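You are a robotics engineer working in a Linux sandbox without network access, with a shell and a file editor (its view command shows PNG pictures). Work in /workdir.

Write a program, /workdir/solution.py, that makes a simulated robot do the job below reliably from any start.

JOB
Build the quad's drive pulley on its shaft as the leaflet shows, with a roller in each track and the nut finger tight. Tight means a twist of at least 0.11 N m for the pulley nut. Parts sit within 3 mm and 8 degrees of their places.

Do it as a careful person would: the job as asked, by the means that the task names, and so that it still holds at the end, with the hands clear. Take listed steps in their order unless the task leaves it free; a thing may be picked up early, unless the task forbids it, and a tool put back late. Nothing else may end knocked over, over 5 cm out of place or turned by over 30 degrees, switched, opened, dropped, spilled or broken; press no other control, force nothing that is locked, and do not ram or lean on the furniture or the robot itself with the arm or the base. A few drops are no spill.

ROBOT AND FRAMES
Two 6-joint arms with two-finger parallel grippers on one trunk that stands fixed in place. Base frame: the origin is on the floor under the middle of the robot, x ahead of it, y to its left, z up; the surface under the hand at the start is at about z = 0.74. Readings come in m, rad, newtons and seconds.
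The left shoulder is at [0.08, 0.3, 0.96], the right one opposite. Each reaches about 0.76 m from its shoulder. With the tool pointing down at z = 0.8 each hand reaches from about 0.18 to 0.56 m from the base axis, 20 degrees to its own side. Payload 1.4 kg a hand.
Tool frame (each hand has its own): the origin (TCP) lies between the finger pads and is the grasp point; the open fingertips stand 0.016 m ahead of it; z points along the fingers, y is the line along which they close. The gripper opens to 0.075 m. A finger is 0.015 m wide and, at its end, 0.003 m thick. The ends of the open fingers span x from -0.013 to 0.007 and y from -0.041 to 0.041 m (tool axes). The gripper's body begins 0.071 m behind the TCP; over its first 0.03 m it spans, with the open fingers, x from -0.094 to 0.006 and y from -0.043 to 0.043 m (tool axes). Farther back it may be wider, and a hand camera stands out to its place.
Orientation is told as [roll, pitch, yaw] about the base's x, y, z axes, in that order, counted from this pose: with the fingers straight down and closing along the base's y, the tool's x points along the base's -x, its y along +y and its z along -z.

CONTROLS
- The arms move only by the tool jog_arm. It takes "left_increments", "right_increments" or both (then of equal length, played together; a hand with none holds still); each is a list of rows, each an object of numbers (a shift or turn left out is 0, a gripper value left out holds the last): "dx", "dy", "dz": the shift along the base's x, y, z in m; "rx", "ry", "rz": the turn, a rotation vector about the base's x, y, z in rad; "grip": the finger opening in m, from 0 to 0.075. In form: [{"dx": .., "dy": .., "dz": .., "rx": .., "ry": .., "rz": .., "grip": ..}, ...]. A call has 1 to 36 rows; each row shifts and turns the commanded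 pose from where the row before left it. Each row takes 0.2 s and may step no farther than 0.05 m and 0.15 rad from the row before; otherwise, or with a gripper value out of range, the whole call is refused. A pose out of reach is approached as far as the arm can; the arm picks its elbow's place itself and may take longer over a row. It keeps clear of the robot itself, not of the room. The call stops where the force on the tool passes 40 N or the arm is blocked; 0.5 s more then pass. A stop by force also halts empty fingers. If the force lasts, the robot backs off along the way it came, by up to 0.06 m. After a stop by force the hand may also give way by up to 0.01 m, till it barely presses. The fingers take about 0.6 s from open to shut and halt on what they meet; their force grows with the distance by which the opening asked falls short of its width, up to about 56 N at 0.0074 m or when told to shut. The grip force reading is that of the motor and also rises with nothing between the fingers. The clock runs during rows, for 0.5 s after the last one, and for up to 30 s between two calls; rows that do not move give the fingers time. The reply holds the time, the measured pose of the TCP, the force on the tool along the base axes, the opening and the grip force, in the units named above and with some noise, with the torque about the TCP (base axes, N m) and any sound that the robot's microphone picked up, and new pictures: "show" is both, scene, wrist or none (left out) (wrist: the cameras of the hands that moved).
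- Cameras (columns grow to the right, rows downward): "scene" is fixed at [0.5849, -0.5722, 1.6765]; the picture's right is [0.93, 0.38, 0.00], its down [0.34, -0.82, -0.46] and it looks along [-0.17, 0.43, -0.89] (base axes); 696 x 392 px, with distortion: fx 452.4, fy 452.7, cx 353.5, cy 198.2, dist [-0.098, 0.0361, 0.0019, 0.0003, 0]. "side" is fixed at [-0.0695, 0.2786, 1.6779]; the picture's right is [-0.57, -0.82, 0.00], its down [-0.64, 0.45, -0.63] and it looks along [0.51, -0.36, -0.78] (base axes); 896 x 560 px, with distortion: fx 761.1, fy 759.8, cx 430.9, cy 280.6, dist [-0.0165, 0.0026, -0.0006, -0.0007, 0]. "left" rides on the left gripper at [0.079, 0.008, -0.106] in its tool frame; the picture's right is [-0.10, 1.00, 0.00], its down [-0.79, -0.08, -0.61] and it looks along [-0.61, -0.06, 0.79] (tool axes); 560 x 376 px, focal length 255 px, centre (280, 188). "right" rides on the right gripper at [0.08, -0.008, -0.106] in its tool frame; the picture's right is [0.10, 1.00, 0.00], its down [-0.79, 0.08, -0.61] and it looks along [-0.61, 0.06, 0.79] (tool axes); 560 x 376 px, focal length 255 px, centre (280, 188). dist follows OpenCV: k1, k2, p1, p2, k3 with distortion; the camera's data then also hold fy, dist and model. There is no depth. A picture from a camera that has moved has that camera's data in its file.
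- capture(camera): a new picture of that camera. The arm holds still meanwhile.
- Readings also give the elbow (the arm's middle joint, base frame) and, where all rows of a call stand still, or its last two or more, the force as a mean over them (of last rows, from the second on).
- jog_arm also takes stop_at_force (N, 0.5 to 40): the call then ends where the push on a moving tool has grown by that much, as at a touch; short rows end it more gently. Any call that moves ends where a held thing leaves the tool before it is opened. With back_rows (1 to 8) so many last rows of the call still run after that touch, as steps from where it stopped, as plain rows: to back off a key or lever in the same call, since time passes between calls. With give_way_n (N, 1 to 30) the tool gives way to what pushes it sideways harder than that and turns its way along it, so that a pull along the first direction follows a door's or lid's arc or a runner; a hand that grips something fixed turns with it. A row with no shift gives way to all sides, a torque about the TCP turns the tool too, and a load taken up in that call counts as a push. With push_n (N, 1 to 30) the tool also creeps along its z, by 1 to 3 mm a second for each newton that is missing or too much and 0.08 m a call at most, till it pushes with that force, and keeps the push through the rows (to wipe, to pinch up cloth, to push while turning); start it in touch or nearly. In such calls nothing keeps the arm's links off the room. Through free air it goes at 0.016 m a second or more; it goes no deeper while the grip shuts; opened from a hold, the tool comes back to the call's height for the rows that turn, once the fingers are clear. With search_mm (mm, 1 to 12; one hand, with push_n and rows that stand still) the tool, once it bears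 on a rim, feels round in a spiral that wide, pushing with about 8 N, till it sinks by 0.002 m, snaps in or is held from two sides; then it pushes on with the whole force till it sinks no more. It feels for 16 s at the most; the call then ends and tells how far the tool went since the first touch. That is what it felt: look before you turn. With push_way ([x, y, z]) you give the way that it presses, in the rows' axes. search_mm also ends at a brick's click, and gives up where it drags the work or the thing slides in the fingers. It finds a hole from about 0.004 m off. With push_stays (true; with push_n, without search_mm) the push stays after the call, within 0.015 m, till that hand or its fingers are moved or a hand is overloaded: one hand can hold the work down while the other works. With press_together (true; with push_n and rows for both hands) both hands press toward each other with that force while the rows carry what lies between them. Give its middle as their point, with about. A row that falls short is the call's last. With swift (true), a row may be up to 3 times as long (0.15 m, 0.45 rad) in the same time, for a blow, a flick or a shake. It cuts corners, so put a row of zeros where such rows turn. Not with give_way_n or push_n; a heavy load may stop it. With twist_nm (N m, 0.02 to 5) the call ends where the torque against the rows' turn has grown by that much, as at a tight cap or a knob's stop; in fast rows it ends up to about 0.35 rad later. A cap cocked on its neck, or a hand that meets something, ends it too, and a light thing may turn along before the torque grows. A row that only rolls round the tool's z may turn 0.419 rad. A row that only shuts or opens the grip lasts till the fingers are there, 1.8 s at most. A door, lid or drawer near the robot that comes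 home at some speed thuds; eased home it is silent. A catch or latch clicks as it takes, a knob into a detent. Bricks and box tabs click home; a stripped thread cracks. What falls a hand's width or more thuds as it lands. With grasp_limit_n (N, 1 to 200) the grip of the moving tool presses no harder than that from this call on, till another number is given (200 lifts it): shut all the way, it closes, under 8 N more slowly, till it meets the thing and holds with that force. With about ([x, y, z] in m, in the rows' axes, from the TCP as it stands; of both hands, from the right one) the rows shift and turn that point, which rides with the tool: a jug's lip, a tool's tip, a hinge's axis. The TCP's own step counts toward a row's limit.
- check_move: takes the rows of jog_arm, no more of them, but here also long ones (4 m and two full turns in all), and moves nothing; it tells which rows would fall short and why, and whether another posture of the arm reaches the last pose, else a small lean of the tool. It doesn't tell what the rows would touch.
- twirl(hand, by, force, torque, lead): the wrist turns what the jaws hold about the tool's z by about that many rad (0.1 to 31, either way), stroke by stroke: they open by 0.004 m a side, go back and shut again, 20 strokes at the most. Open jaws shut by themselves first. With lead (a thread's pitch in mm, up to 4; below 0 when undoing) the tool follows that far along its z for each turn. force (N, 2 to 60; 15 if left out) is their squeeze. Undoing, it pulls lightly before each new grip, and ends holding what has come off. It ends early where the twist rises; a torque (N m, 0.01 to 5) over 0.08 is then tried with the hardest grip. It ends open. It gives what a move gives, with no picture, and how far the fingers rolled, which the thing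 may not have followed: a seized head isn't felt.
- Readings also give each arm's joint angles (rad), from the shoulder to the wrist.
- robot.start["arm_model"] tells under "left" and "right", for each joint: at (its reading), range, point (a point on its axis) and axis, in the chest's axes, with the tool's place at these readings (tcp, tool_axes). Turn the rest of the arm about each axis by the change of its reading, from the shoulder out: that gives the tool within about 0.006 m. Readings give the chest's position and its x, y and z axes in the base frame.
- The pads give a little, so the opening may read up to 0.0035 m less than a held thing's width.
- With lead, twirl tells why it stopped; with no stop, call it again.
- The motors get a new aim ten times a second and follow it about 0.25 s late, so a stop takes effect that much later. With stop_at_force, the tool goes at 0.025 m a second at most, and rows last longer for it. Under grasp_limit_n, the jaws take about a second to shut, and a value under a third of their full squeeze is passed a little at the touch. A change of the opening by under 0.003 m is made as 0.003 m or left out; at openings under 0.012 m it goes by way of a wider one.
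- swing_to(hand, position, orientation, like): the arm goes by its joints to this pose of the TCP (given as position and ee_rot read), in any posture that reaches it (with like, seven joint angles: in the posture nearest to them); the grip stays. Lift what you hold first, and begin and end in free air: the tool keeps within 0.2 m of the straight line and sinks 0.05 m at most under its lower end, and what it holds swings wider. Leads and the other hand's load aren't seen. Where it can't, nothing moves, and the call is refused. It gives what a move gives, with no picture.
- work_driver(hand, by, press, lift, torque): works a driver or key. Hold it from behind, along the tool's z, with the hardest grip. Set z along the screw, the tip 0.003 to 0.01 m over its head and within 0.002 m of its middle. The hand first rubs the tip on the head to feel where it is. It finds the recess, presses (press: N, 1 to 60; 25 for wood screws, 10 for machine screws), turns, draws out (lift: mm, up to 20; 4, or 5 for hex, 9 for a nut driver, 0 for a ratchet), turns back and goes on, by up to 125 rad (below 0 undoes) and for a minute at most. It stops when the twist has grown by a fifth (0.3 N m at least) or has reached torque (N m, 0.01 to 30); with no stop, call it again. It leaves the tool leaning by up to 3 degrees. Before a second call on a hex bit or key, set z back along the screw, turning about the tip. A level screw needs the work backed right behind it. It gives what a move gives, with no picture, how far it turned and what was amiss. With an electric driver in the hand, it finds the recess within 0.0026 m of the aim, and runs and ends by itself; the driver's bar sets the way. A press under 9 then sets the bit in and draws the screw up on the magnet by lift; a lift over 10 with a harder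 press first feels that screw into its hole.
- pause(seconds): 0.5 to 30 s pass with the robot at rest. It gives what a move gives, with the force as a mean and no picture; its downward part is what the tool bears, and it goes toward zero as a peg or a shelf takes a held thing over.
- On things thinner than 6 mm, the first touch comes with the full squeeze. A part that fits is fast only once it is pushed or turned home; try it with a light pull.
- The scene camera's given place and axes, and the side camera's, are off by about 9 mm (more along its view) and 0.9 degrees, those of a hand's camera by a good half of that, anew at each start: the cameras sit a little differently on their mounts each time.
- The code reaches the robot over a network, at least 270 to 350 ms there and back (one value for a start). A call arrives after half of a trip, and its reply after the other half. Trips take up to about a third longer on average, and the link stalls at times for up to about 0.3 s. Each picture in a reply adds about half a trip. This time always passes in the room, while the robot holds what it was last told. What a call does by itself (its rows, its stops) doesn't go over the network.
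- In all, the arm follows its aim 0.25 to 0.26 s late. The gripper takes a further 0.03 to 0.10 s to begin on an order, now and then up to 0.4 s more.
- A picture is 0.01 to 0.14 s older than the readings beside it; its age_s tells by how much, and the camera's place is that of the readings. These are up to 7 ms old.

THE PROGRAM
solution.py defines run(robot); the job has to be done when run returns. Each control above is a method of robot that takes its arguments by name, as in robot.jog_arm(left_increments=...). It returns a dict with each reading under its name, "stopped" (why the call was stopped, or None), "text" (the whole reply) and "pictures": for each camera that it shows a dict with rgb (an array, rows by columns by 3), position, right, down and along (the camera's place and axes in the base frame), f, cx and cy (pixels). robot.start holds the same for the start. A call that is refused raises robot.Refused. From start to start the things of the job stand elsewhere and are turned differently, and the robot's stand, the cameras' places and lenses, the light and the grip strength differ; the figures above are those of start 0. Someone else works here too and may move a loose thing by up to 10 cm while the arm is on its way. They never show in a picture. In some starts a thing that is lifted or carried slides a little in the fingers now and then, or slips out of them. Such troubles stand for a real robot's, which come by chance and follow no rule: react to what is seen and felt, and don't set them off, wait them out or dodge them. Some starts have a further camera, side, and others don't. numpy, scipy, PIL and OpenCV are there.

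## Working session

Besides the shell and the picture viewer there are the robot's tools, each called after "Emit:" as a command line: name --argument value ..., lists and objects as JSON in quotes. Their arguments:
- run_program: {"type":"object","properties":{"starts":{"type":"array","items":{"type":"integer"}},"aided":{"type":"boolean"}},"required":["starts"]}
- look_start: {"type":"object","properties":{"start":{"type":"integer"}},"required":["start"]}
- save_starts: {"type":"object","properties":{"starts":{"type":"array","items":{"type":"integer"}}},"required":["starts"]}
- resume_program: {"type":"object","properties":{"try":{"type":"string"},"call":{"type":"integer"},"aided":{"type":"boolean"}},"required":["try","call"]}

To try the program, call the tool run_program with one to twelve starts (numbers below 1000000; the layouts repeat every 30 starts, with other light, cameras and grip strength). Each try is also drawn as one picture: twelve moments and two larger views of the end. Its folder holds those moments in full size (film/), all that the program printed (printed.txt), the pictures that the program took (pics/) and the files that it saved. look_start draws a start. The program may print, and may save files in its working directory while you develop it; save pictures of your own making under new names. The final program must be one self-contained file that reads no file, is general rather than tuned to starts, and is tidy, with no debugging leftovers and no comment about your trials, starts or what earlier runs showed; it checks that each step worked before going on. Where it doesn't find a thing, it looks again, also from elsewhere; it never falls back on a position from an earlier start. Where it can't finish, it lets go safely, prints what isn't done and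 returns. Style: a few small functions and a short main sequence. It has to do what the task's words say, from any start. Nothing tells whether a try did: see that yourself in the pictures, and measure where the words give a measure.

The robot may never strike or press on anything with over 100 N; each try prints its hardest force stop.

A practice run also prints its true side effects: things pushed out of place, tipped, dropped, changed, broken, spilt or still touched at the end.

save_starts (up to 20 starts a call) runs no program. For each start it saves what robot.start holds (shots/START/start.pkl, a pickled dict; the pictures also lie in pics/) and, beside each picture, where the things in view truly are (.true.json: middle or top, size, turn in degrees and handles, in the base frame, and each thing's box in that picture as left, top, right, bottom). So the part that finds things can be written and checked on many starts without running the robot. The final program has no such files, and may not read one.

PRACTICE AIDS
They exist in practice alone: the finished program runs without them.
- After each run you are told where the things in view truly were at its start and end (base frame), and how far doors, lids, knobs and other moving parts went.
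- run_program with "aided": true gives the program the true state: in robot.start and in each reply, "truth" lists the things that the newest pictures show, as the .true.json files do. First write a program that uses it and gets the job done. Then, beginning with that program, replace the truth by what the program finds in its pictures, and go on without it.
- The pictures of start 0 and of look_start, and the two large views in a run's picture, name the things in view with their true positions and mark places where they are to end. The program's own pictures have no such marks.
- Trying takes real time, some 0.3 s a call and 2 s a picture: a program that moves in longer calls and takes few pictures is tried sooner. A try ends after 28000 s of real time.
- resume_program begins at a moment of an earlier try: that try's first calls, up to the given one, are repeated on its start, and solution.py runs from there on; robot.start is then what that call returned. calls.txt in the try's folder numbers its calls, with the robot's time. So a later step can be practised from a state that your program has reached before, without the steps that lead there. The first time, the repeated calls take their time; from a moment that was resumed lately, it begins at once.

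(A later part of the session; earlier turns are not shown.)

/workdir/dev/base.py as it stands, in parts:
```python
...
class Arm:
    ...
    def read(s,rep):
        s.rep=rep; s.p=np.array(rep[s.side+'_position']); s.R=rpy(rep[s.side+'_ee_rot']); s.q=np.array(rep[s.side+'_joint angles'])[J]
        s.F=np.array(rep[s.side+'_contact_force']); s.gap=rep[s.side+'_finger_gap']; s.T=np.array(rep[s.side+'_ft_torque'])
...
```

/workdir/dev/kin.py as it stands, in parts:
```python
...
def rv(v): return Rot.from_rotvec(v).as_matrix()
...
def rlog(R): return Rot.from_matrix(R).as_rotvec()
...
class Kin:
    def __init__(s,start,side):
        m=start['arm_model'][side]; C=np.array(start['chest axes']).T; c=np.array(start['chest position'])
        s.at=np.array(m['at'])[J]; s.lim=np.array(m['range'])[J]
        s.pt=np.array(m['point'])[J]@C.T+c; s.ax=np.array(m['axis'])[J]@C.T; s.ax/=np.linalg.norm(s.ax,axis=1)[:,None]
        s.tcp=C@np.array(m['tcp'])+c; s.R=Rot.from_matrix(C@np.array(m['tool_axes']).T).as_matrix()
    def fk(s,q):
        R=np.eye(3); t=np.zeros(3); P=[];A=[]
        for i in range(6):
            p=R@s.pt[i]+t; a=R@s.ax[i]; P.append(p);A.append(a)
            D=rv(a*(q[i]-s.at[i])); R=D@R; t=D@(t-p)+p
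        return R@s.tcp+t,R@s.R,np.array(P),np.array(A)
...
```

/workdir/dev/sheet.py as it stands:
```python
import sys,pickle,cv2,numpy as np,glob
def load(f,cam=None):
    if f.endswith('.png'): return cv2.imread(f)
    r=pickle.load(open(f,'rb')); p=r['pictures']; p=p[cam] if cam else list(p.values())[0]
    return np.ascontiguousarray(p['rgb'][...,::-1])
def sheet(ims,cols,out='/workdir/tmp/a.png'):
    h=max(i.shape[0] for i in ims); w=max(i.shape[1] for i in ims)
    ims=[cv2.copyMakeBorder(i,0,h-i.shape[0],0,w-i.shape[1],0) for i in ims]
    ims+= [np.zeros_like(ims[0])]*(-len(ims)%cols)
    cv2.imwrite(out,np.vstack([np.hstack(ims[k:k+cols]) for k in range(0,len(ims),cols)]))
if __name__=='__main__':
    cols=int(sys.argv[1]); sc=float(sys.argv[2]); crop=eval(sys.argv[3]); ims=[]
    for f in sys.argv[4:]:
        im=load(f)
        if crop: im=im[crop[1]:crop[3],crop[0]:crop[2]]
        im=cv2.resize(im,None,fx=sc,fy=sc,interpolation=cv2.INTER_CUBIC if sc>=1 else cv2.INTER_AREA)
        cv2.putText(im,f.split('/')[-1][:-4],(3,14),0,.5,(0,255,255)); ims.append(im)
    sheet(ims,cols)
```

Emit:
run_program --starts '[25,17]' --aided true

```text
start 25: the program ran to its end; ended at 215 s after 120 calls; force stops 0; side effects: none; picture: runs/007_start25/film.png
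truly, at the start (base frame, m): finned sheave middle [0.45, 0.298, 0.755], turned -33.0 degrees; pulley sleeve middle [0.455, 0.114, 0.76], turned 172.0 degrees; sliding sheave middle [0.611, 0.153, 0.759], turned -85.0 degrees; roller weight middle [0.455, -0.131, 0.757], turned 0.0 degrees; roller weight middle [0.455, -0.175, 0.757], turned 0.0 degrees; roller weight middle [0.455, -0.219, 0.757], turned 0.0 degrees; roller weight middle [0.499, -0.131, 0.757], turned 0.0 degrees; roller weight middle [0.499, -0.175, 0.757], turned 0.0 degrees; roller weight middle [0.499, -0.219, 0.757], turned 0.0 degrees; ramp plate middle [0.334, -0.162, 0.752], turned -48.0 degrees; pulley washer middle [0.468, -0.297, 0.758], turned -90.0 degrees; pulley nut middle [0.468, -0.353, 0.761], turned -90.0 degrees
truly, at the end (base frame, m): finned sheave middle [0.45, 0.298, 0.755], turned -33.0 degrees; pulley sleeve middle [0.455, 0.114, 0.76], turned 172.0 degrees; sliding sheave middle [0.611, 0.153, 0.759], turned -85.0 degrees; roller weight middle [0.455, -0.131, 0.757], turned 0.0 degrees; roller weight middle [0.455, -0.175, 0.757], turned 0.0 degrees; roller weight middle [0.455, -0.219, 0.757], turned 0.0 degrees; roller weight middle [0.499, -0.131, 0.757], turned 0.0 degrees; roller weight middle [0.499, -0.175, 0.757], turned 0.0 degrees; roller weight middle [0.499, -0.219, 0.757], turned 0.0 degrees; ramp plate middle [0.334, -0.162, 0.752], turned -48.0 degrees; pulley washer middle [0.468, -0.297, 0.758], turned -90.0 degrees; pulley nut middle [0.468, -0.353, 0.761], turned -90.0 degrees; pulley leaflet middle [0.801, 0.239, 0.873], turned -88.0 degrees
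ramp [ 0.325 -0.168  0.846] [ 0.2  0.7  3.4  0.2 -0.2 -0.1]
ramp skip [ 0.367 -0.142  0.78 ] 3.077646624069112e-06
ramp skip [ 0.339 -0.127  0.783] 2.1601104760907786e-05
ramp [ 0.356 -0.148  0.791] [-1.5 -2.7 -1.1  0.   0.5  0.1]
ramp [ 0.358 -0.174  0.791] [ 0.   2.1 -3.5 -0.4  0.6  0.3]
ramp [ 0.333 -0.16   0.802] [ 2.  -1.6  1.3  0.4  0.5 -0.5]
ramp [ 0.326 -0.167  0.805] [-1.4  1.4 -0.2 -0.3 -0.2  0.2]
ramp [ 0.325 -0.159  0.805] [ 0.3 -0.3  0.9  0.3 -0.8  0.4]

start 17: the program ran to its end; ended at 215 s after 120 calls; force stops 0; side effects: none; picture: runs/007_start17/film.png
truly, at the start (base frame, m): finned sheave middle [0.327, 0.176, 0.755], turned 145.0 degrees; pulley sleeve middle [0.544, 0.145, 0.76], turned 18.0 degrees; sliding sheave middle [0.522, 0.36, 0.759], turned -175.0 degrees; roller weight middle [0.455, -0.131, 0.757], turned 0.0 degrees; roller weight middle [0.455, -0.175, 0.757], turned 0.0 degrees; roller weight middle [0.455, -0.219, 0.757], turned 0.0 degrees; roller weight middle [0.499, -0.131, 0.757], turned 0.0 degrees; roller weight middle [0.499, -0.175, 0.757], turned 0.0 degrees; roller weight middle [0.499, -0.219, 0.757], turned 0.0 degrees; ramp plate middle [0.343, -0.04, 0.752], turned 121.0 degrees; pulley washer middle [0.468, -0.297, 0.758], turned -90.0 degrees; pulley nut middle [0.468, -0.353, 0.761], turned -90.0 degrees
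truly, at the end (base frame, m): finned sheave middle [0.327, 0.176, 0.755], turned 145.0 degrees; pulley sleeve middle [0.544, 0.145, 0.76], turned 18.0 degrees; sliding sheave middle [0.522, 0.36, 0.759], turned -175.0 degrees; roller weight middle [0.455, -0.131, 0.757], turned 0.0 degrees; roller weight middle [0.455, -0.175, 0.757], turned 0.0 degrees; roller weight middle [0.455, -0.219, 0.757], turned 0.0 degrees; roller weight middle [0.499, -0.131, 0.757], turned 0.0 degrees; roller weight middle [0.499, -0.175, 0.757], turned 0.0 degrees; roller weight middle [0.499, -0.219, 0.757], turned 0.0 degrees; ramp plate middle [0.343, -0.04, 0.752], turned 121.0 degrees; pulley washer middle [0.468, -0.297, 0.758], turned -90.0 degrees; pulley nut middle [0.468, -0.353, 0.761], turned -90.0 degrees
ramp [ 0.336 -0.048  0.846] [ 0.5  1.8  4.6  0.3 -0.1  0.1]
ramp skip [ 0.369 -0.012  0.78 ] 0.02998131662118935
ramp skip [ 0.339 -0.005  0.783] 4.1180188292977166e-05
ramp [ 0.361 -0.02   0.791] [-1.2 -0.7 -1.4 -0.1  0.3  0.2]
ramp [ 0.369 -0.045  0.791] [-0.8  2.8 -4.  -0.4  0.5  0.5]
ramp [ 0.342 -0.038  0.802] [ 1.8 -1.6  0.3  0.3  0.3 -1.1]
ramp [ 0.337 -0.047  0.805] [-1.1  0.7  0.1  0.  -0.   0.6]
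ramp [ 0.334 -0.04   0.805] [ 0.3 -1.   2.1 -0.1 -0.2  0.3]
```

```bash
cd /workdir/runs/007_start25; ls *.pkl | tail -11 | tr '\n' ' '; python3 - <<'E'
import sys; sys.path.insert(0,'/workdir/dev')
from sheet import *
a=[cv2.resize(load(f)[10:190,170:410],None,fx=3,fy=3,interpolation=cv2.INTER_CUBIC) for f in ['034_ramp.pkl','037_ramp.pkl']]
b=[cv2.resize(load(f,c),(720,483),interpolation=cv2.INTER_CUBIC) for f,c in [('040_finger.pkl','left'),('041_finger.pkl','right')]]
cv2.imwrite('/workdir/tmp/a.png',np.vstack([np.hstack(a),np.hstack(b)]))
E
```

```text
032_calleft.pkl 033_ramp.pkl 034_ramp.pkl 035_ramp.pkl 036_ramp.pkl 037_ramp.pkl 038_ramp.pkl 039_finger.pkl 040_finger.pkl 041_finger.pkl 042_finger.pkl 
```

View /workdir/tmp/a.png

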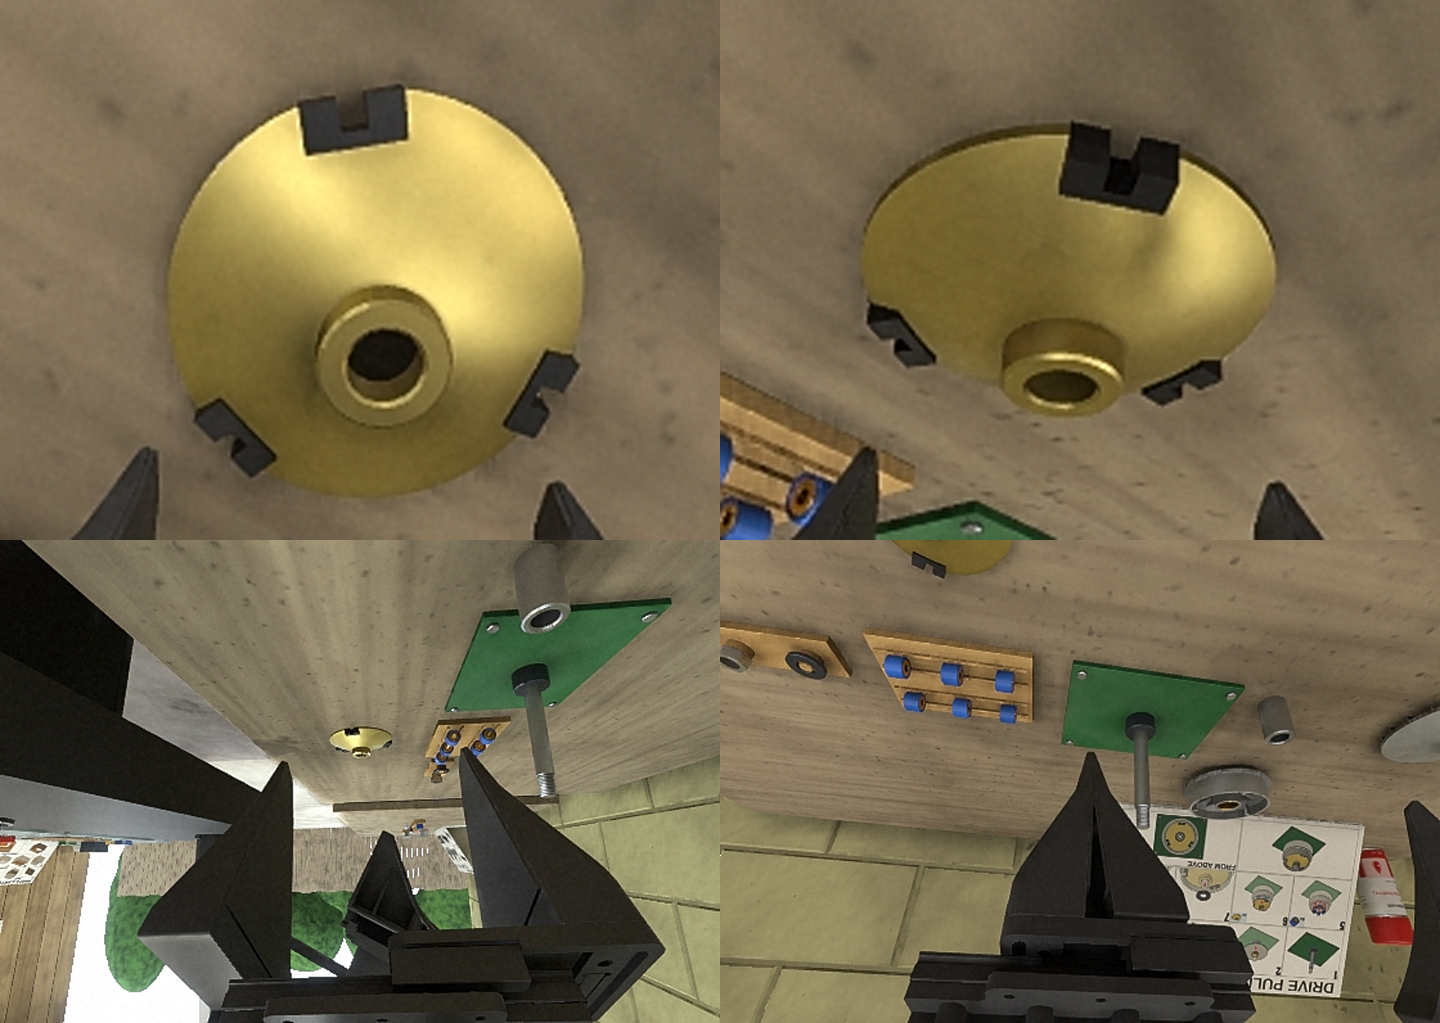

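```bash
cd /workdir/dev; cat > vis0.py <<'E'
import numpy as np, cv2, math, pickle, glob
from kin import *
def pose(p=(0,0,0),R=None):
    T=np.eye(4); T[:3,3]=p
    if R is not None: T[:3,:3]=R
    return T
def flat(x,y,z,yaw=0): return pose((x,y,z),rv([0,0,yaw]))
def apply(T,P): return P@T[:3,:3].T+T[:3,3]
inv=np.linalg.inv
def nudge(T,d): return pose(T[:3,3]+d[:3],rv(d[3:])@T[:3,:3])
def diff(A,B): return np.r_[A[:3,3]-B[:3,3],rlog(A[:3,:3]@B[:3,:3].T)]
class Shape:
    def __init__(s,hull=(),rings=(),tubes=(),lines=(),turns=1):
        s.hull=np.array(hull,float).reshape(-1,2)/1000; s.tubes=np.array(tubes,float).reshape(-1,3)/1000
        P=[];D=[];tag=[]
        for i,(r,z,n) in enumerate(rings):
            a=(np.arange(n)+.5)*2*np.pi/n; P.append(np.c_[r*np.cos(a),r*np.sin(a),z+0*a]); D.append(np.c_[-np.sin(a),np.cos(a),0*a]); tag+=[i]*n
        for k in range(turns):
            R=rv([0,0,2*np.pi*k/turns])
            for i,(a,b,n) in enumerate(lines):
                a,b=R@a,R@b; P.append(a+np.outer((np.arange(n)+.5)/n,b-a)); D.append(np.tile((b-a)/np.linalg.norm(b-a),(n,1))); tag+=[100+i]*n
        s.P=np.vstack(P)/1000; s.D=np.vstack(D); s.tag=np.array(tag+[200+i for i in range(len(s.tubes)) for _ in range(16)])
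    def edges(s,eye):
        P=[s.P];D=[s.D]; az=math.atan2(eye[1],eye[0])
        for r,z0,z1 in s.tubes:
            for sg in(-1,1):
                a=az+sg*math.acos(min(1,r/np.hypot(eye[0],eye[1]))); z=z0+(z1-z0)*(np.arange(8)+.5)/8
                P.append(np.c_[r*math.cos(a)+0*z,r*math.sin(a)+0*z,z]); D.append(np.tile([0,0,1.],(8,1)))
        return np.vstack(P),np.vstack(D)
    def hides(s,P,eye):
        d=eye-P; d/=np.linalg.norm(d,axis=1)[:,None]; hit=np.zeros(len(P),bool)
        for (r0,z0),(r1,z1) in zip(s.hull[:-1],s.hull[1:]):
            if abs(z1-z0)<1e-6:
                t=(z0-P[:,2])/d[:,2]; r=np.hypot(*(P[:,:2]+t[:,None]*d[:,:2]).T); hit|=(t>.0015)&(r>min(r0,r1))&(r<max(r0,r1)); continue
            k=(r1-r0)/(z1-z0); r=r0+k*(P[:,2]-z0); g=k*d[:,2]
            a=d[:,0]**2+d[:,1]**2-g*g; b=(P[:,:2]*d[:,:2]).sum(1)-r*g; q=b*b-a*((P[:,:2]**2).sum(1)-r*r)
            for sg in(-1,1):
                t=(-b+sg*np.sqrt(np.maximum(q,0)))/a; z=P[:,2]+t*d[:,2]; hit|=(q>0)&(t>.0015)&(z>min(z0,z1))&(z<max(z0,z1))
        return hit
class View:
    def __init__(s,pic,wrist=True):
        s.rgb=pic['rgb']; s.T0=pose(pic['position'],Rot.from_matrix(np.c_[pic['right'],pic['down'],pic['along']]).as_matrix()); s.T=s.T0.copy()
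        s.f=pic['f']; s.c=np.array([pic['cx'],pic['cy']])-.5
        s.img=np.log(cv2.GaussianBlur(s.rgb.astype(np.float32),(0,0),.7)+12)
        m=s.img.mean(2,keepdims=True); s.img=m+2.5*(s.img-m)
        g=cv2.Sobel(s.img,-1,1,0)/8+1j*cv2.Sobel(s.img,-1,0,1)/8
        Z=(g*g).sum(2)/((abs(g)**2).sum(2)+.05**2); s.Z=np.dstack([Z.real,Z.imag]).astype(np.float32)
        s.free=cv2.erode((cv2.GaussianBlur(s.rgb.max(2),(0,0),2)>0).astype(np.uint8),np.ones((7,7)),borderValue=0)
    def project(s,P):
        Q=(P-s.T[:3,3])@s.T[:3,:3]; return s.f*Q[...,:2]/np.maximum(Q[...,2:],.01)+s.c
def sample(img,uv):
    m=uv.reshape(-1,uv.shape[-2],2).astype(np.float32); return cv2.remap(img,m[...,0],m[...,1],cv2.INTER_LINEAR).reshape(uv.shape[:-1]+img.shape[2:])
def outline(v,b,bodies):
    sh,T=b; eye=v.T[:3,3]; P,D=sh.edges(apply(inv(T),eye)); P=apply(T,P); D=D@T[:3,:3].T
    uv=v.project(P); t=v.project(P+1e-4*D)-uv; L=np.linalg.norm(t,axis=1)+1e-12; n=np.c_[-t[:,1],t[:,0]]/L[:,None]
    ok=sample(v.free,uv)>0
    for s2,T2 in bodies:
        if len(s2.hull) and ok.any(): Ti=inv(T2); ok&=~s2.hides(apply(Ti,P),apply(Ti,eye))
    return P,uv,n,ok
def search(v,uv,n,w):
    s=np.arange(-w-1,w+1.01,.5); prof=sample(v.img,uv[:,None]+s[None,:,None]*n[:,None])
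    e=np.linalg.norm(prof[:,2:]-prof[:,:-2],axis=2); s=s[1:-1]
    c=e[:,1:-1]; pk=(c>=e[:,:-2])&(c>=e[:,2:]); sc=pk*np.sqrt(np.minimum(c,.4))*np.exp(-(s[1:-1]/w)**2*1.5)*(c>.035)
    i=sc.argmax(1)+1; k=np.arange(len(uv)); a,b,c=e[k,i-1],e[k,i],e[k,i+1]
    return s[i]+.25*(a-c)/np.minimum(a-2*b+c,-1e-6),np.minimum(b/.12,1)*(sc.max(1)>0)
def shift(v,uv,n,w,blur):
    Z=cv2.GaussianBlur(v.Z,(0,0),blur); g=np.arange(-w,w+1,1.5); S=np.stack(np.meshgrid(g,g),-1).reshape(-1,2)
    sc=(sample(Z,S[:,None]+uv[None])*np.c_[n[:,0]**2-n[:,1]**2,2*n[:,0]*n[:,1]]).sum((1,2))/len(uv)
    return S[sc.argmax()],sc.max()
def jac(v,P,n,o):
    Q=(P-v.T[:3,3])@v.T[:3,:3]; g=v.f/Q[:,2:]*np.c_[n,-(n*Q[:,:2]).sum(1)/Q[:,2]]@v.T[:3,:3].T
    return np.c_[g,np.cross(P-o,g)]
def draw(v,bodies,sc=3,crop=None):
    im=cv2.resize(np.ascontiguousarray(v.rgb[...,::-1]),None,fx=sc,fy=sc,interpolation=cv2.INTER_CUBIC)
    for b in bodies:
        P,uv,n,ok=outline(v,b,bodies)
        for p,m in zip(uv[ok],n[ok]):
            t=np.array([m[1],-m[0]])*1.5; q=(p+.5)*sc-.5
            cv2.line(im,tuple(((q-t)*16).astype(int)),tuple(((q+t)*16).astype(int)),(0,0,255),1,cv2.LINE_AA,4)
    return im if crop is None else im[crop[1]*sc:crop[3]*sc,crop[0]*sc:crop[2]*sc]
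def bundle(views,names,Ts,make,dims,free,bsig,widths,vsig=(.02,.1),dsig=2.):
    """views' poses, bodies' poses and dimensions together"""
    T0=[T.copy() for T in Ts]; d0=dict(dims); nv,nb=len(views),len(Ts); n=6*(nv+nb)+len(free)
    for w in widths:
        S=make(dims); alt=[make({**dims,k:dims[k]+.01}) for k in free]; H=np.zeros((n,n)); g=np.zeros(n); res=[]
        bodies=[(S[k],T) for k,T in zip(names,Ts)]
        for i,v in enumerate(views):
            for j,b in enumerate(bodies):
                P,uv,nn,ok=outline(v,b,bodies)
                if ok.sum()<8: continue
                r,wt=search(v,uv[ok],nn[ok],w); wt=wt/(1+(r/(.25*w))**2)/.5**2; Jm=np.zeros((ok.sum(),n))
                Jm[:,6*i:6*i+6]=-jac(v,P[ok],nn[ok],v.T[:3,3]); Jb=jac(v,P[ok],nn[ok],b[1][:3,3]); Jm[:,6*(nv+j):6*(nv+j)+6]=Jb
                eye=apply(inv(b[1]),v.T[:3,3])
                for k,A in enumerate(alt): Jm[:,6*(nv+nb)+k]=(Jb[:,:3]*(apply(b[1],A[names[j]].edges(eye)[0])-P)[ok]).sum(1)/.01
                H+=Jm.T@(wt[:,None]*Jm); g+=Jm.T@(wt*r); res.append(r[wt>0])
        sig=np.r_[np.tile(np.repeat(vsig,3),nv),np.ravel(bsig),[dsig]*len(free)]
        e=np.r_[np.ravel([diff(v.T0,v.T) for v in views]),np.ravel([diff(a,b) for a,b in zip(T0,Ts)]),[d0[k]-dims[k] for k in free]]
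        x=np.linalg.solve(H+np.diag(sig**-2.),g+e/sig**2)
        for i,v in enumerate(views): v.T=nudge(v.T,x[6*i:6*i+6])
        for j in range(nb): Ts[j]=nudge(Ts[j],x[6*(nv+j):6*(nv+j)+6])
        for k,key in enumerate(free): dims[key]+=x[6*(nv+nb)+k]
    return np.median(abs(np.concatenate(res)))
def coarse(v,bodies,w=40):
    best=None; T=v.T.copy()
    for roll in np.radians([-6,-4,-2,0,2,4,6]):
        v.T=T@pose(R=rv([0,0,roll])); o=[outline(v,b,bodies) for b in bodies]
        uv=np.vstack([x[1][x[3]] for x in o]); n=np.vstack([x[2][x[3]] for x in o]); k=max(1,len(uv)//250)
        s,sc=shift(v,uv[::k],n[::k],w,2.)
        if best is None or sc>best[0]: best=(sc,s,v.T,uv.mean(0))
    sc,s,T,c=best; a=np.r_[(c-v.c)/v.f,1]; b=np.r_[(c+s-v.c)/v.f,1]; a/=np.linalg.norm(a); b/=np.linalg.norm(b)
    v.T=T@pose(R=rv(np.cross(b,a))); return sc
def mask_fingers(v,side):
    m=np.array([[0,376],[60,300],[130,250],[190,178],[212,146],[224,150],[214,262],[338,285],[338,160],[356,156],[385,195],[470,260],[560,376]])
    if side=='left': m=np.c_[560-m[:,0],m[:,1]]
    k=np.zeros_like(v.free); cv2.fillPoly(k,[m],1); v.free[cv2.dilate(k,np.ones((13,13)))>0]=0
DIM=dict(pa=65,pb=65,ph=6,ba=55,bb=55,cr=14,cz=23,sr=7,sz=103,tr=6,tz=125,
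 fr=55,fz=8,fhr=15,fhz=21,ftop=30,fb=7.5, slr=12,slz=40,slb=7.5,
 gr=55,gz=11,gwo=50,gwi=47,gtop=38,gho=15.5,ghi=12.5,ghz=38,gbr=13.3,gy=7.75,gy2=9.75,gx0=17,gx1=40,gwz=26,gwz1=26,ribr=39,ribw=1.75,ribz=38,gfr=46.5,gfz=28,gcr=27,gcz=16,
 rr=44,rz=2,rhr=12.5,rhz=18,rtop=25,rb=7.5,sx0=35,sx1=44,sy=9,ny=2.7,nx=39,slz1=7, ro=9,rl=7,ri=6.5)
def make(d):
    from types import SimpleNamespace as NS
    d=NS(**d); A=np.array; S={}
    L=[]
    for sx,sy in((1,1),(-1,-1)):
        L+=[(A([sx*d.pa,-d.pb,d.ph]),A([sx*d.pa,d.pb,d.ph]),24),(A([-d.pa,sy*d.pb,d.ph]),A([d.pa,sy*d.pb,d.ph]),24)]
    S['shaft']=Shape([(d.cr,d.ph),(d.cr,d.cz),(d.sr,d.cz),(d.sr,d.sz),(d.tr,d.sz),(d.tr,d.tz),(0,d.tz)],[(d.cr,d.ph,24),(d.cr,d.cz,24),(d.sr,d.sz,16),(d.tr,d.tz,16)],[(d.cr,d.ph,d.cz),(d.sr,d.cz,d.sz),(d.tr,d.sz,d.tz)],L)
    S['finned sheave']=Shape([(0,0),(d.fr,d.fz),(d.fhr,d.fhz),(d.fhr,d.ftop),(d.fb,d.ftop)],[(d.fr,d.fz,72),(d.fhr,d.fhz,32),(d.fhr,d.ftop,32),(d.fb,d.ftop,24)])
    S['pulley sleeve']=Shape([(d.slr,0),(d.slr,d.slz),(d.slb,d.slz)],[(d.slr,0,24),(d.slr,d.slz,24),(d.slb,d.slz,24)],[(d.slr,0,d.slz)])
    L=[(A([d.ribr,s*d.ribw,d.ribz]),A([d.gwi,s*d.ribw,d.ribz]),4) for s in(1,-1)]+[(A([d.ribr,-d.ribw,d.ribz]),A([d.ribr,d.ribw,d.ribz]),2)]
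    for a in(.5236,-.5236):
        R=rv([0,0,a]); L+=[(R@[d.gx0,s*y,d.gwz],R@[d.gx1,s*y,d.gwz1],6) for s in(1,-1) for y in(d.gy,d.gy2)]
    S['sliding sheave']=Shape([(0,0),(d.gr,d.gz),(d.gwo,d.gz+1),(d.gwo,d.gtop),(d.gwi,d.gtop),(d.gwi,d.gfz),(d.gcr,d.gcz),(d.gho,d.gcz),(d.gho,d.ghz),(d.ghi,d.ghz)],[(d.gr,d.gz,60),(d.gwo,d.gtop,72),(d.gwi,d.gtop,72),(d.gho,d.ghz,32),(d.gbr,d.ghz,32),(d.gfr,d.gfz,48)],[],L,3)
    z=d.slz1; L=[(A([d.sx0,-d.sy,z]),A([d.sx0,d.sy,z]),6),(A([d.nx,-d.ny,z]),A([d.nx,d.ny,z]),3)]
    for s in(1,-1): L+=[(A([d.sx0,s*d.sy,z]),A([d.sx1,s*d.sy,z]),4),(A([d.nx,s*d.ny,z]),A([d.sx1,s*d.ny,z]),3),(A([d.sx1,s*d.ny,z]),A([d.sx1,s*d.sy,z]),2)]
    S['ramp plate']=Shape([(d.rr,d.rz),(d.rhr,d.rhz),(d.rhr,d.rtop),(d.rb,d.rtop)],[(d.rr,d.rz,72),(d.rhr,d.rhz,24),(d.rhr,d.rtop,32),(d.rb,d.rtop,24)],[],L,3)
    S['roller weight']=Shape([(0,-d.rl),(d.ro,-d.rl),(d.ro,d.rl),(0,d.rl)],[(d.ro,-d.rl,20),(d.ro,d.rl,20)],[(d.ro,-d.rl,d.rl)])
    return S
def true_pose(t):
    if t['name']=='roller weight': return pose(t['centre'],rv([np.pi/2,0,0]))
    return flat(*t['centre'][:2],.74,np.radians(t['yaw']))
E
cat > cal1.py <<'E'
from vis0 import *
import sys,json,sheet
run=sys.argv[1]; dims=dict(DIM)
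fs=sorted(glob.glob(f'../runs/{run}/*_cal*.pkl')); reps=[pickle.load(open(f,'rb')) for f in fs]
tr=json.load(open(f'../shots/{run.split("start")[1]}/pics/000_scene.true.json'))['things']; tr=[t for t in tr if t['name'] in make(dims)]
ro=np.mean([t['centre'] for t in tr if 'roller' in t['name']],0)
names=['shaft']+[t['name'] for t in tr]; Ts=[flat(ro[0]-.002,ro[1]+.175,.74)]+[true_pose(t) for t in tr]
views=[]
for r in reps:
    side=list(r['pictures'])[0]; v=View(r['pictures'][side]); v.side=side; v.rep=r; mask_fingers(v,side); S=make(dims)
    sc=coarse(v,[(S[k],T) for k,T in zip(names,Ts)]); views.append(v); print(round(sc,2),end=' ')
bs=[[.004,.004,1e-5,1e-5,1e-5,.01]]+[[.0003,.0003,1e-5,1e-5,1e-5,.005]]*len(tr)
print(bundle(views,names,Ts,make,dims,['pa','pb','cz','sz','tz','cr'],bs,[12,12,8,8,6,6,4,4,3,3],dsig=5))
print(bundle(views,names,Ts,make,dims,['pa','pb','ph','cz','sz','tz','cr','sr','tr'],bs,[3,3,2,2,2]))
print({k:round(v,2) for k,v in dims.items() if v!=DIM[k]},Ts[0][:3,3])
pickle.dump((views,names,Ts,dims),open(f'../tmp/{run}.pkl','wb'))
S=make(dims); sheet.sheet([draw(v,[(S[k],T) for k,T in zip(names,Ts)],2,(100,0,460,260)) for v in views[::8]],2)
for v in views: print(v.side,np.round(diff(v.T,v.T0)*np.repeat([1000,57.3],3),1))
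E
time python3 cal1.py 007_start25
```

```text
0.3 0.18 0.19 0.25 0.21 0.19 0.24 0.2 0.25 0.23 0.25 0.27 0.2 0.23 0.23 0.27 0.21 0.29 0.29 0.29 0.27 0.19 0.21 0.2 0.28 0.24 0.19 0.21 0.24 0.21 0.32 0.29 0.5985790118575096
0.5221143420785666
{'pa': np.float64(70.78), 'pb': np.float64(76.77), 'ph': np.float64(5.97), 'cr': np.float64(11.6), 'cz': np.float64(19.44), 'sr': np.float64(7.03), 'sz': np.float64(104.46), 'tr': np.float64(6.2), 'tz': np.float64(123.77)} [0.47869406 0.00119621 0.74000508]
right [ -6.7 -11.9   2.6  -0.8   2.5   1.6]
right [ -2.2 -11.6   0.7   0.6   1.1   3. ]
right [  1.6 -10.4  -5.9  -0.6   0.5   1.8]
right [ -5.9 -12.5   6.   -0.2   2.8   1.8]
right [ -8.6  -2.1 -11.7  -1.4   0.2   0.8]
right [  5.2 -10.8   4.4  -0.5   0.7   1.8]
right [ 5.9 -8.   2.4  0.   0.8  1.2]
right [  2.4 -13.8   5.8  -0.7   1.7   1.6]
right [ 1.2 -8.2  3.  -0.2  0.5  1. ]
right [-0.8 -7.8  4.2 -1.1  0.3  1.6]
right [-3.7 -9.9  2.8 -0.5  0.2  1.1]
right [-3.3 -8.4  6.1 -1.5  1.3  1.2]
right [-7.4 -9.1 -0.8 -0.2 -0.5  0.8]
right [  0.8 -13.8  -2.2  -0.8   1.1   2. ]
right [ -4.4 -10.1   5.2  -1.1   2.8   1.5]
right [-8.2 -8.1 -7.4 -1.   0.2  0.9]
left [-6.7  5.3  2.7  1.2  1.4  0. ]
left [-5.   4.4 -0.1  1.1  1.9 -0.4]
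left [-4.   6.3 -1.1  0.6  0.8 -0.7]
left [-7.5  4.2 -0.9  1.2  1.6 -0.4]
left [-0.2  4.9 -2.9  1.2  1.3 -0.6]
left [-4.2  9.5  5.4  1.5  4.1 -3.7]
left [-2.7  9.8 -4.2  0.5  2.  -0.7]
left [ 9.3  7.2  7.2  2.4  3.3 -1.4]
left [-6.4  4.1 -2.4  0.8  1.1 -0.3]
left [-6.6  5.1  1.2  1.1  1.6 -0.4]
left [-3.9  9.2  1.2  1.2  2.3 -0.5]
left [-6.4  6.4  4.   1.3  1.5 -0. ]
left [-5.1  6.8  4.3  1.6  2.  -0.2]
left [ 5.2 12.8  5.8  1.4  3.1 -7.9]
left [-2.6  4.5 -3.5  1.1  0.8 -0.6]
left [-4.2 -0.8  3.5  1.5  2.  -0.2]
real	0m22.483s
user	0m34.009s
sys	0m0.910s
```

View /workdir/tmp/a.png

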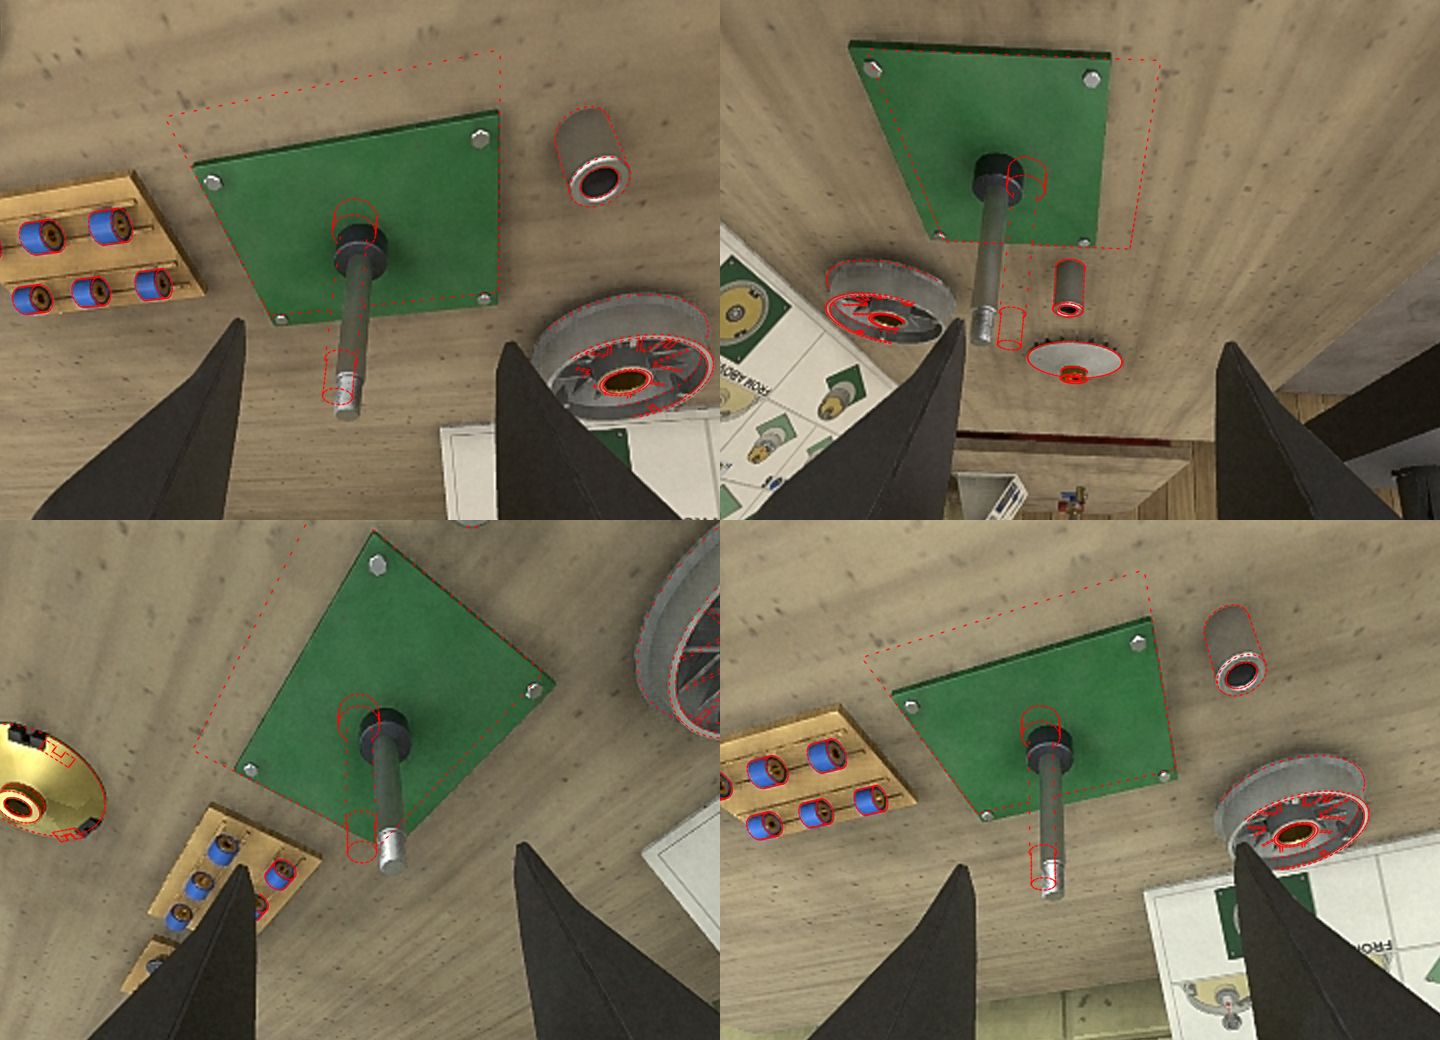

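```bash
cd /workdir/dev; sed -i 's/flat(ro\[0\]-.002/flat(ro[0]+.021/' cal1.py; sed -i 's/pa=65,pb=65/pa=70,pb=70/; s/return flat(\*t\[.centre.\]\[:2\],.74,np.radians(t\[.yaw.\]))/return flat(*t["centre"][:2],.74,np.radians(t["yaw"]+30))/' vis0.py; python3 cal1.py 007_start17 | head -4;  python3 cal1.py 007_start25
```

```text
0.36 0.31 0.35 0.37 0.31 0.35 0.34 0.34 0.36 0.39 0.35 0.31 0.37 0.35 0.36 0.34 0.28 0.31 0.37 0.26 0.33 0.26 0.28 0.3 0.33 0.23 0.26 0.3 0.32 0.31 0.34 0.37 0.5542345941066742
0.5071710853371769
{'pa': np.float64(62.39), 'pb': np.float64(76.17), 'ph': np.float64(5.32), 'cr': np.float64(14.25), 'cz': np.float64(20.43), 'sr': np.float64(6.74), 'sz': np.float64(101.52), 'tr': np.float64(5.39), 'tz': np.float64(121.47)} [4.97534375e-01 2.78178280e-04 7.39975225e-01]
right [ 7.2  1.8 -5.9  0.9  1.2 -1.3]
0.37 0.32 0.23 0.33 0.25 0.29 0.32 0.29 0.35 0.3 0.32 0.29 0.31 0.27 0.3 0.3 0.32 0.36 0.35 0.35 0.32 0.3 0.29 0.31 0.34 0.35 0.31 0.31 0.34 0.32 0.37 0.37 0.4325818344950676
0.3843371421098709
{'pa': np.float64(62.99), 'pb': np.float64(77.02), 'ph': np.float64(5.54), 'cr': np.float64(14.76), 'cz': np.float64(20.96), 'sr': np.float64(6.96), 'sz': np.float64(102.43), 'tr': np.float64(5.59), 'tz': np.float64(121.99)} [0.49794743 0.00100355 0.73998333]
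right [ -5.7 -11.2   3.2  -0.9   2.7   1.5]
right [  8.8 -10.2  -0.3   0.3   0.6   1.3]
right [  2.1 -15.8   1.3  -0.9   1.3   1.9]
right [ -5.9 -10.7   5.3  -0.4   2.8   1.6]
right [ -0.4 -16.2   0.4  -1.6   1.5   2.1]
right [  7.8 -11.6   2.1  -0.2   1.1   2. ]
right [ 9.5 -9.3  0.6  0.3  0.9  1.7]
right [  4.2 -15.2   4.6  -0.4   1.9   1.7]
right [  7.2 -10.1   2.    0.    0.8   1.6]
right [  7.3 -14.7   3.5  -0.2   1.8   1.8]
right [  7.8 -12.2   2.4  -0.2   1.4   2. ]
right [  2.  -14.5   5.   -0.7   2.    1.7]
right [  6.9 -12.    0.9  -0.1   1.    2. ]
right [  0.7 -16.5   2.6  -0.9   1.6   2. ]
right [ -4.7 -12.9   5.6  -0.8   2.8   1.7]
right [  1.3 -14.5   1.4  -1.3   1.5   2.1]
left [-4.3  6.4  2.3  1.1  1.7 -0.1]
left [-4.4  5.9 -1.6  1.   1.7 -0.6]
left [-2.7  3.2  0.2  0.9  1.2 -0.5]
left [-6.2  5.4 -1.2  1.1  1.7 -0.6]
left [-0.8  3.7 -4.8  1.3  0.9 -0.5]
left [-4.   9.  -1.2  0.8  2.  -0.5]
left [-5.7  8.9 -0.6  1.   1.8 -0.4]
left [-2.9  9.6  0.7  1.4  1.8 -0.4]
left [-4.7  4.4 -0.1  0.9  1.5 -0.4]
left [-5.6  5.6  1.   1.   1.6 -0.6]
left [-4.2  8.5 -0.5  1.1  2.1 -0.5]
left [-4.1  7.9  3.2  1.1  1.8 -0.1]
left [-4.9  7.7  2.7  1.3  1.8 -0.3]
left [-2.5  9.3  1.6  1.4  2.  -0.4]
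left [-1.3  3.2 -2.7  1.2  1.1 -0.5]
left [-4.9  2.9  0.9  0.9  1.5 -0.6]
```

View /workdir/tmp/a.png

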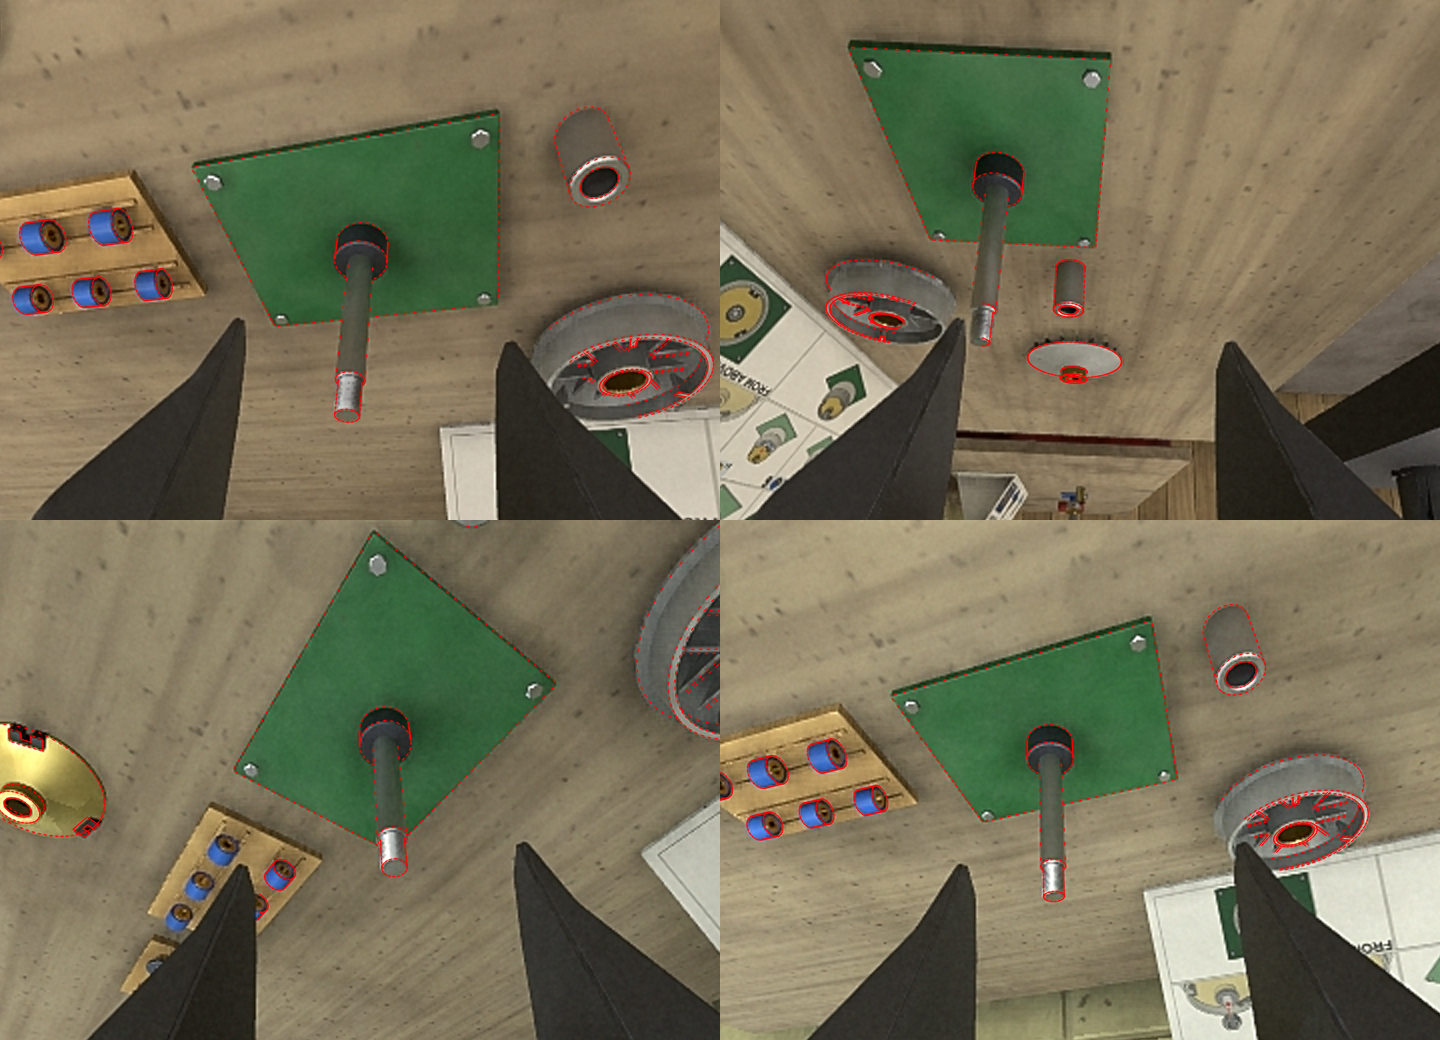

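```bash
cd /workdir/dev; python3 - <<'E'
s=open('vis0.py').read()
s=s.replace("s.img=np.log(cv2.GaussianBlur(s.rgb.astype(np.float32),(0,0),.7)+12)","s.img=cv2.GaussianBlur(s.rgb.astype(np.float32),(0,0),.6); s.img/=np.median(s.img[:150])")
s=s.replace("m+2.5*(s.img-m)","m+2*(s.img-m)")
s=s.replace("lines=(),turns=1):","lines=(),turns=1,box=None):\n        s.box=box")
s=s.replace("        return np.vstack(P),np.vstack(D)\n","""        if s.box:
            a,b,h=np.array(s.box)/1000; u=np.linspace(-.96,.96,24)
            for sg in(-1,1):
                P.append(np.c_[sg*a+0*u,b*u,0*u+h*(sg*eye[0]<a)]); D.append(np.tile([0,1.,0],(24,1)))
                P.append(np.c_[a*u,sg*b+0*u,0*u+h*(sg*eye[1]<b)]); D.append(np.tile([1.,0,0],(24,1)))
        return np.vstack(P),np.vstack(D)
""")
s=s.replace("(d.tr,d.sz,d.tz)],L)","(d.tr,d.sz,d.tz)],box=(d.pa,d.pb,d.ph))")
s=s.replace("pa=70,pb=70","pa=62,pb=76").replace("cr=14,cz=23,sr=7,sz=103,tr=6,tz=125","cr=14.5,cz=21,sr=7,sz=102,tr=5.8,tz=122")
s=s.replace("return s.f*Q[...,:2]/np.maximum(Q[...,2:],.01)+s.c","q=Q[...,:2]/np.maximum(Q[...,2:],.01); return s.f*q*(1+LENS[0]+LENS[1]*np.minimum((q*q).sum(-1,keepdims=True),2))+s.c")
s=s.replace("class View:","LENS=[0,0]\nclass View:")
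s=s.replace("S=make(dims); alt=","LENS[:]=dims.get('f',0)/100,dims.get('k1',0)/100; S=make(dims); alt=")
s=s.replace("                H+=Jm.T","                q=uv[ok]-v.c\n                if 'f' in free: Jm[:,6*(nv+nb)+free.index('f')]=(q*nn[ok]).sum(1)/100\n                if 'k1' in free: Jm[:,6*(nv+nb)+free.index('k1')]=(q*nn[ok]).sum(1)/100*(q*q).sum(1)/v.f**2\n                H+=Jm.T")
s=s.replace("DIM=dict(","DIM=dict(f=0,k1=0,")
open('vis0.py','w').write(s)
s=open('cal1.py').read()
s=s.replace("'cr','sr','tr'],bs,[3,3,2,2,2]","'cr','sr','tr']+sys.argv[2:],bs,[3,3,2,2,2,2,2,2]").replace("round(v,2)","round(float(v),2)").replace("print(round(sc,2),end=' ')","")
s=s[:s.index("for v in views: print")]
open('cal1.py','w').write(s)
E
cat > cal2.py <<'E'
from vis0 import *
import sys
from scipy.optimize import least_squares
np.set_printoptions(suppress=True,linewidth=200,precision=2)
for run in sys.argv[1:]:
    views,names,Ts,dims=pickle.load(open(f'../tmp/{run}.pkl','rb')); st=pickle.load(open(f'../shots/{run.split("start")[1]}/start.pkl','rb'))
    for side in('right','left'):
        k=Kin(st,side); V=[v for v in views if v.side==side]
        def pred(x,v):
            q=np.array(v.rep[side+'_joint angles'])[J]; p,R,P,A=k.fk(q); M=inv(pose(p,R))@v.T0
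            p2,R2,_,_=k.fk(q+x[:6]); return pose(p2,R2)@nudge(M,x[6:12])
        f=lambda x:np.r_[np.ravel([diff(v.T,pred(x,v))/np.repeat([.001,.003],3) for v in V]),x/np.r_[[.05]*6,[.004]*3,[.008]*3]]
        x=least_squares(f,np.zeros(12),loss='soft_l1').x; r=np.array([diff(v.T,pred(x,v))*np.repeat([1000,57.3],3) for v in V])
        print(run,side,'joints',x[:6]*57.3,'mount',x[6:9]*1000,x[9:]*57.3,'rms',r.std(0))
E
for r in 007_start17 007_start25; do python3 cal1.py $r f k1; python3 cal1.py $r; done; python3 cal2.py 007_start17 007_start25
```

```text
0.3943142890930176
0.36966579407453537
{'f': -0.08, 'k1': 0.35, 'pa': 62.08, 'pb': 76.17, 'ph': 5.91, 'cr': 14.77, 'cz': 20.33, 'sr': 6.85, 'sz': 101.14, 'tr': 5.38, 'tz': 120.9} [4.98205257e-01 8.76428436e-05 7.40035251e-01]
0.3943142890930176
0.37384800612926483
{'pa': 61.9, 'pb': 76.0, 'ph': 6.14, 'cr': 14.74, 'cz': 20.51, 'sr': 6.84, 'sz': 101.11, 'tr': 5.37, 'tz': 120.8} [4.98185895e-01 6.22864473e-05 7.40036581e-01]
0.3481540232896805
0.31332002580165863
{'f': -0.31, 'k1': -0.25, 'pa': 62.67, 'pb': 76.79, 'ph': 5.93, 'cr': 15.01, 'cz': 21.08, 'sr': 6.98, 'sz': 102.12, 'tr': 5.53, 'tz': 121.45} [0.49825953 0.0008584  0.74004331]
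0.3481540232896805
0.3115260750055313
{'pa': 62.74, 'pb': 76.87, 'ph': 5.93, 'cr': 15.02, 'cz': 21.09, 'sr': 7.0, 'sz': 102.24, 'tr': 5.53, 'tz': 121.6} [0.49818188 0.00091416 0.74004212]
007_start17 right joints [-0.42 -0.55  1.12 -0.38 -0.79  0.82] mount [-1.6   4.26  6.87] [ 0.05  0.29 -0.06] rms [0.69 0.73 0.88 0.14 0.12 0.12]
007_start17 left joints [ 0.14  0.74 -0.28  1.06  1.37 -0.92] mount [ 2.47 -3.82 -6.51] [-0.19  0.23  0.11] rms [0.84 0.89 1.41 0.16 0.1  0.16]
007_start25 right joints [-0.76  0.73 -0.22  1.15 -1.31 -2.41] mount [ 3.49 -5.51 -7.14] [-0.06  0.34  0.04] rms [0.71 0.8  1.01 0.09 0.07 0.12]
007_start25 left joints [-0.47  0.4  -0.28  1.6   0.32 -0.68] mount [ 3.56 -2.66 -1.34] [0.77 0.21 0.09] rms [0.89 0.9  0.94 0.06 0.13 0.11]
```

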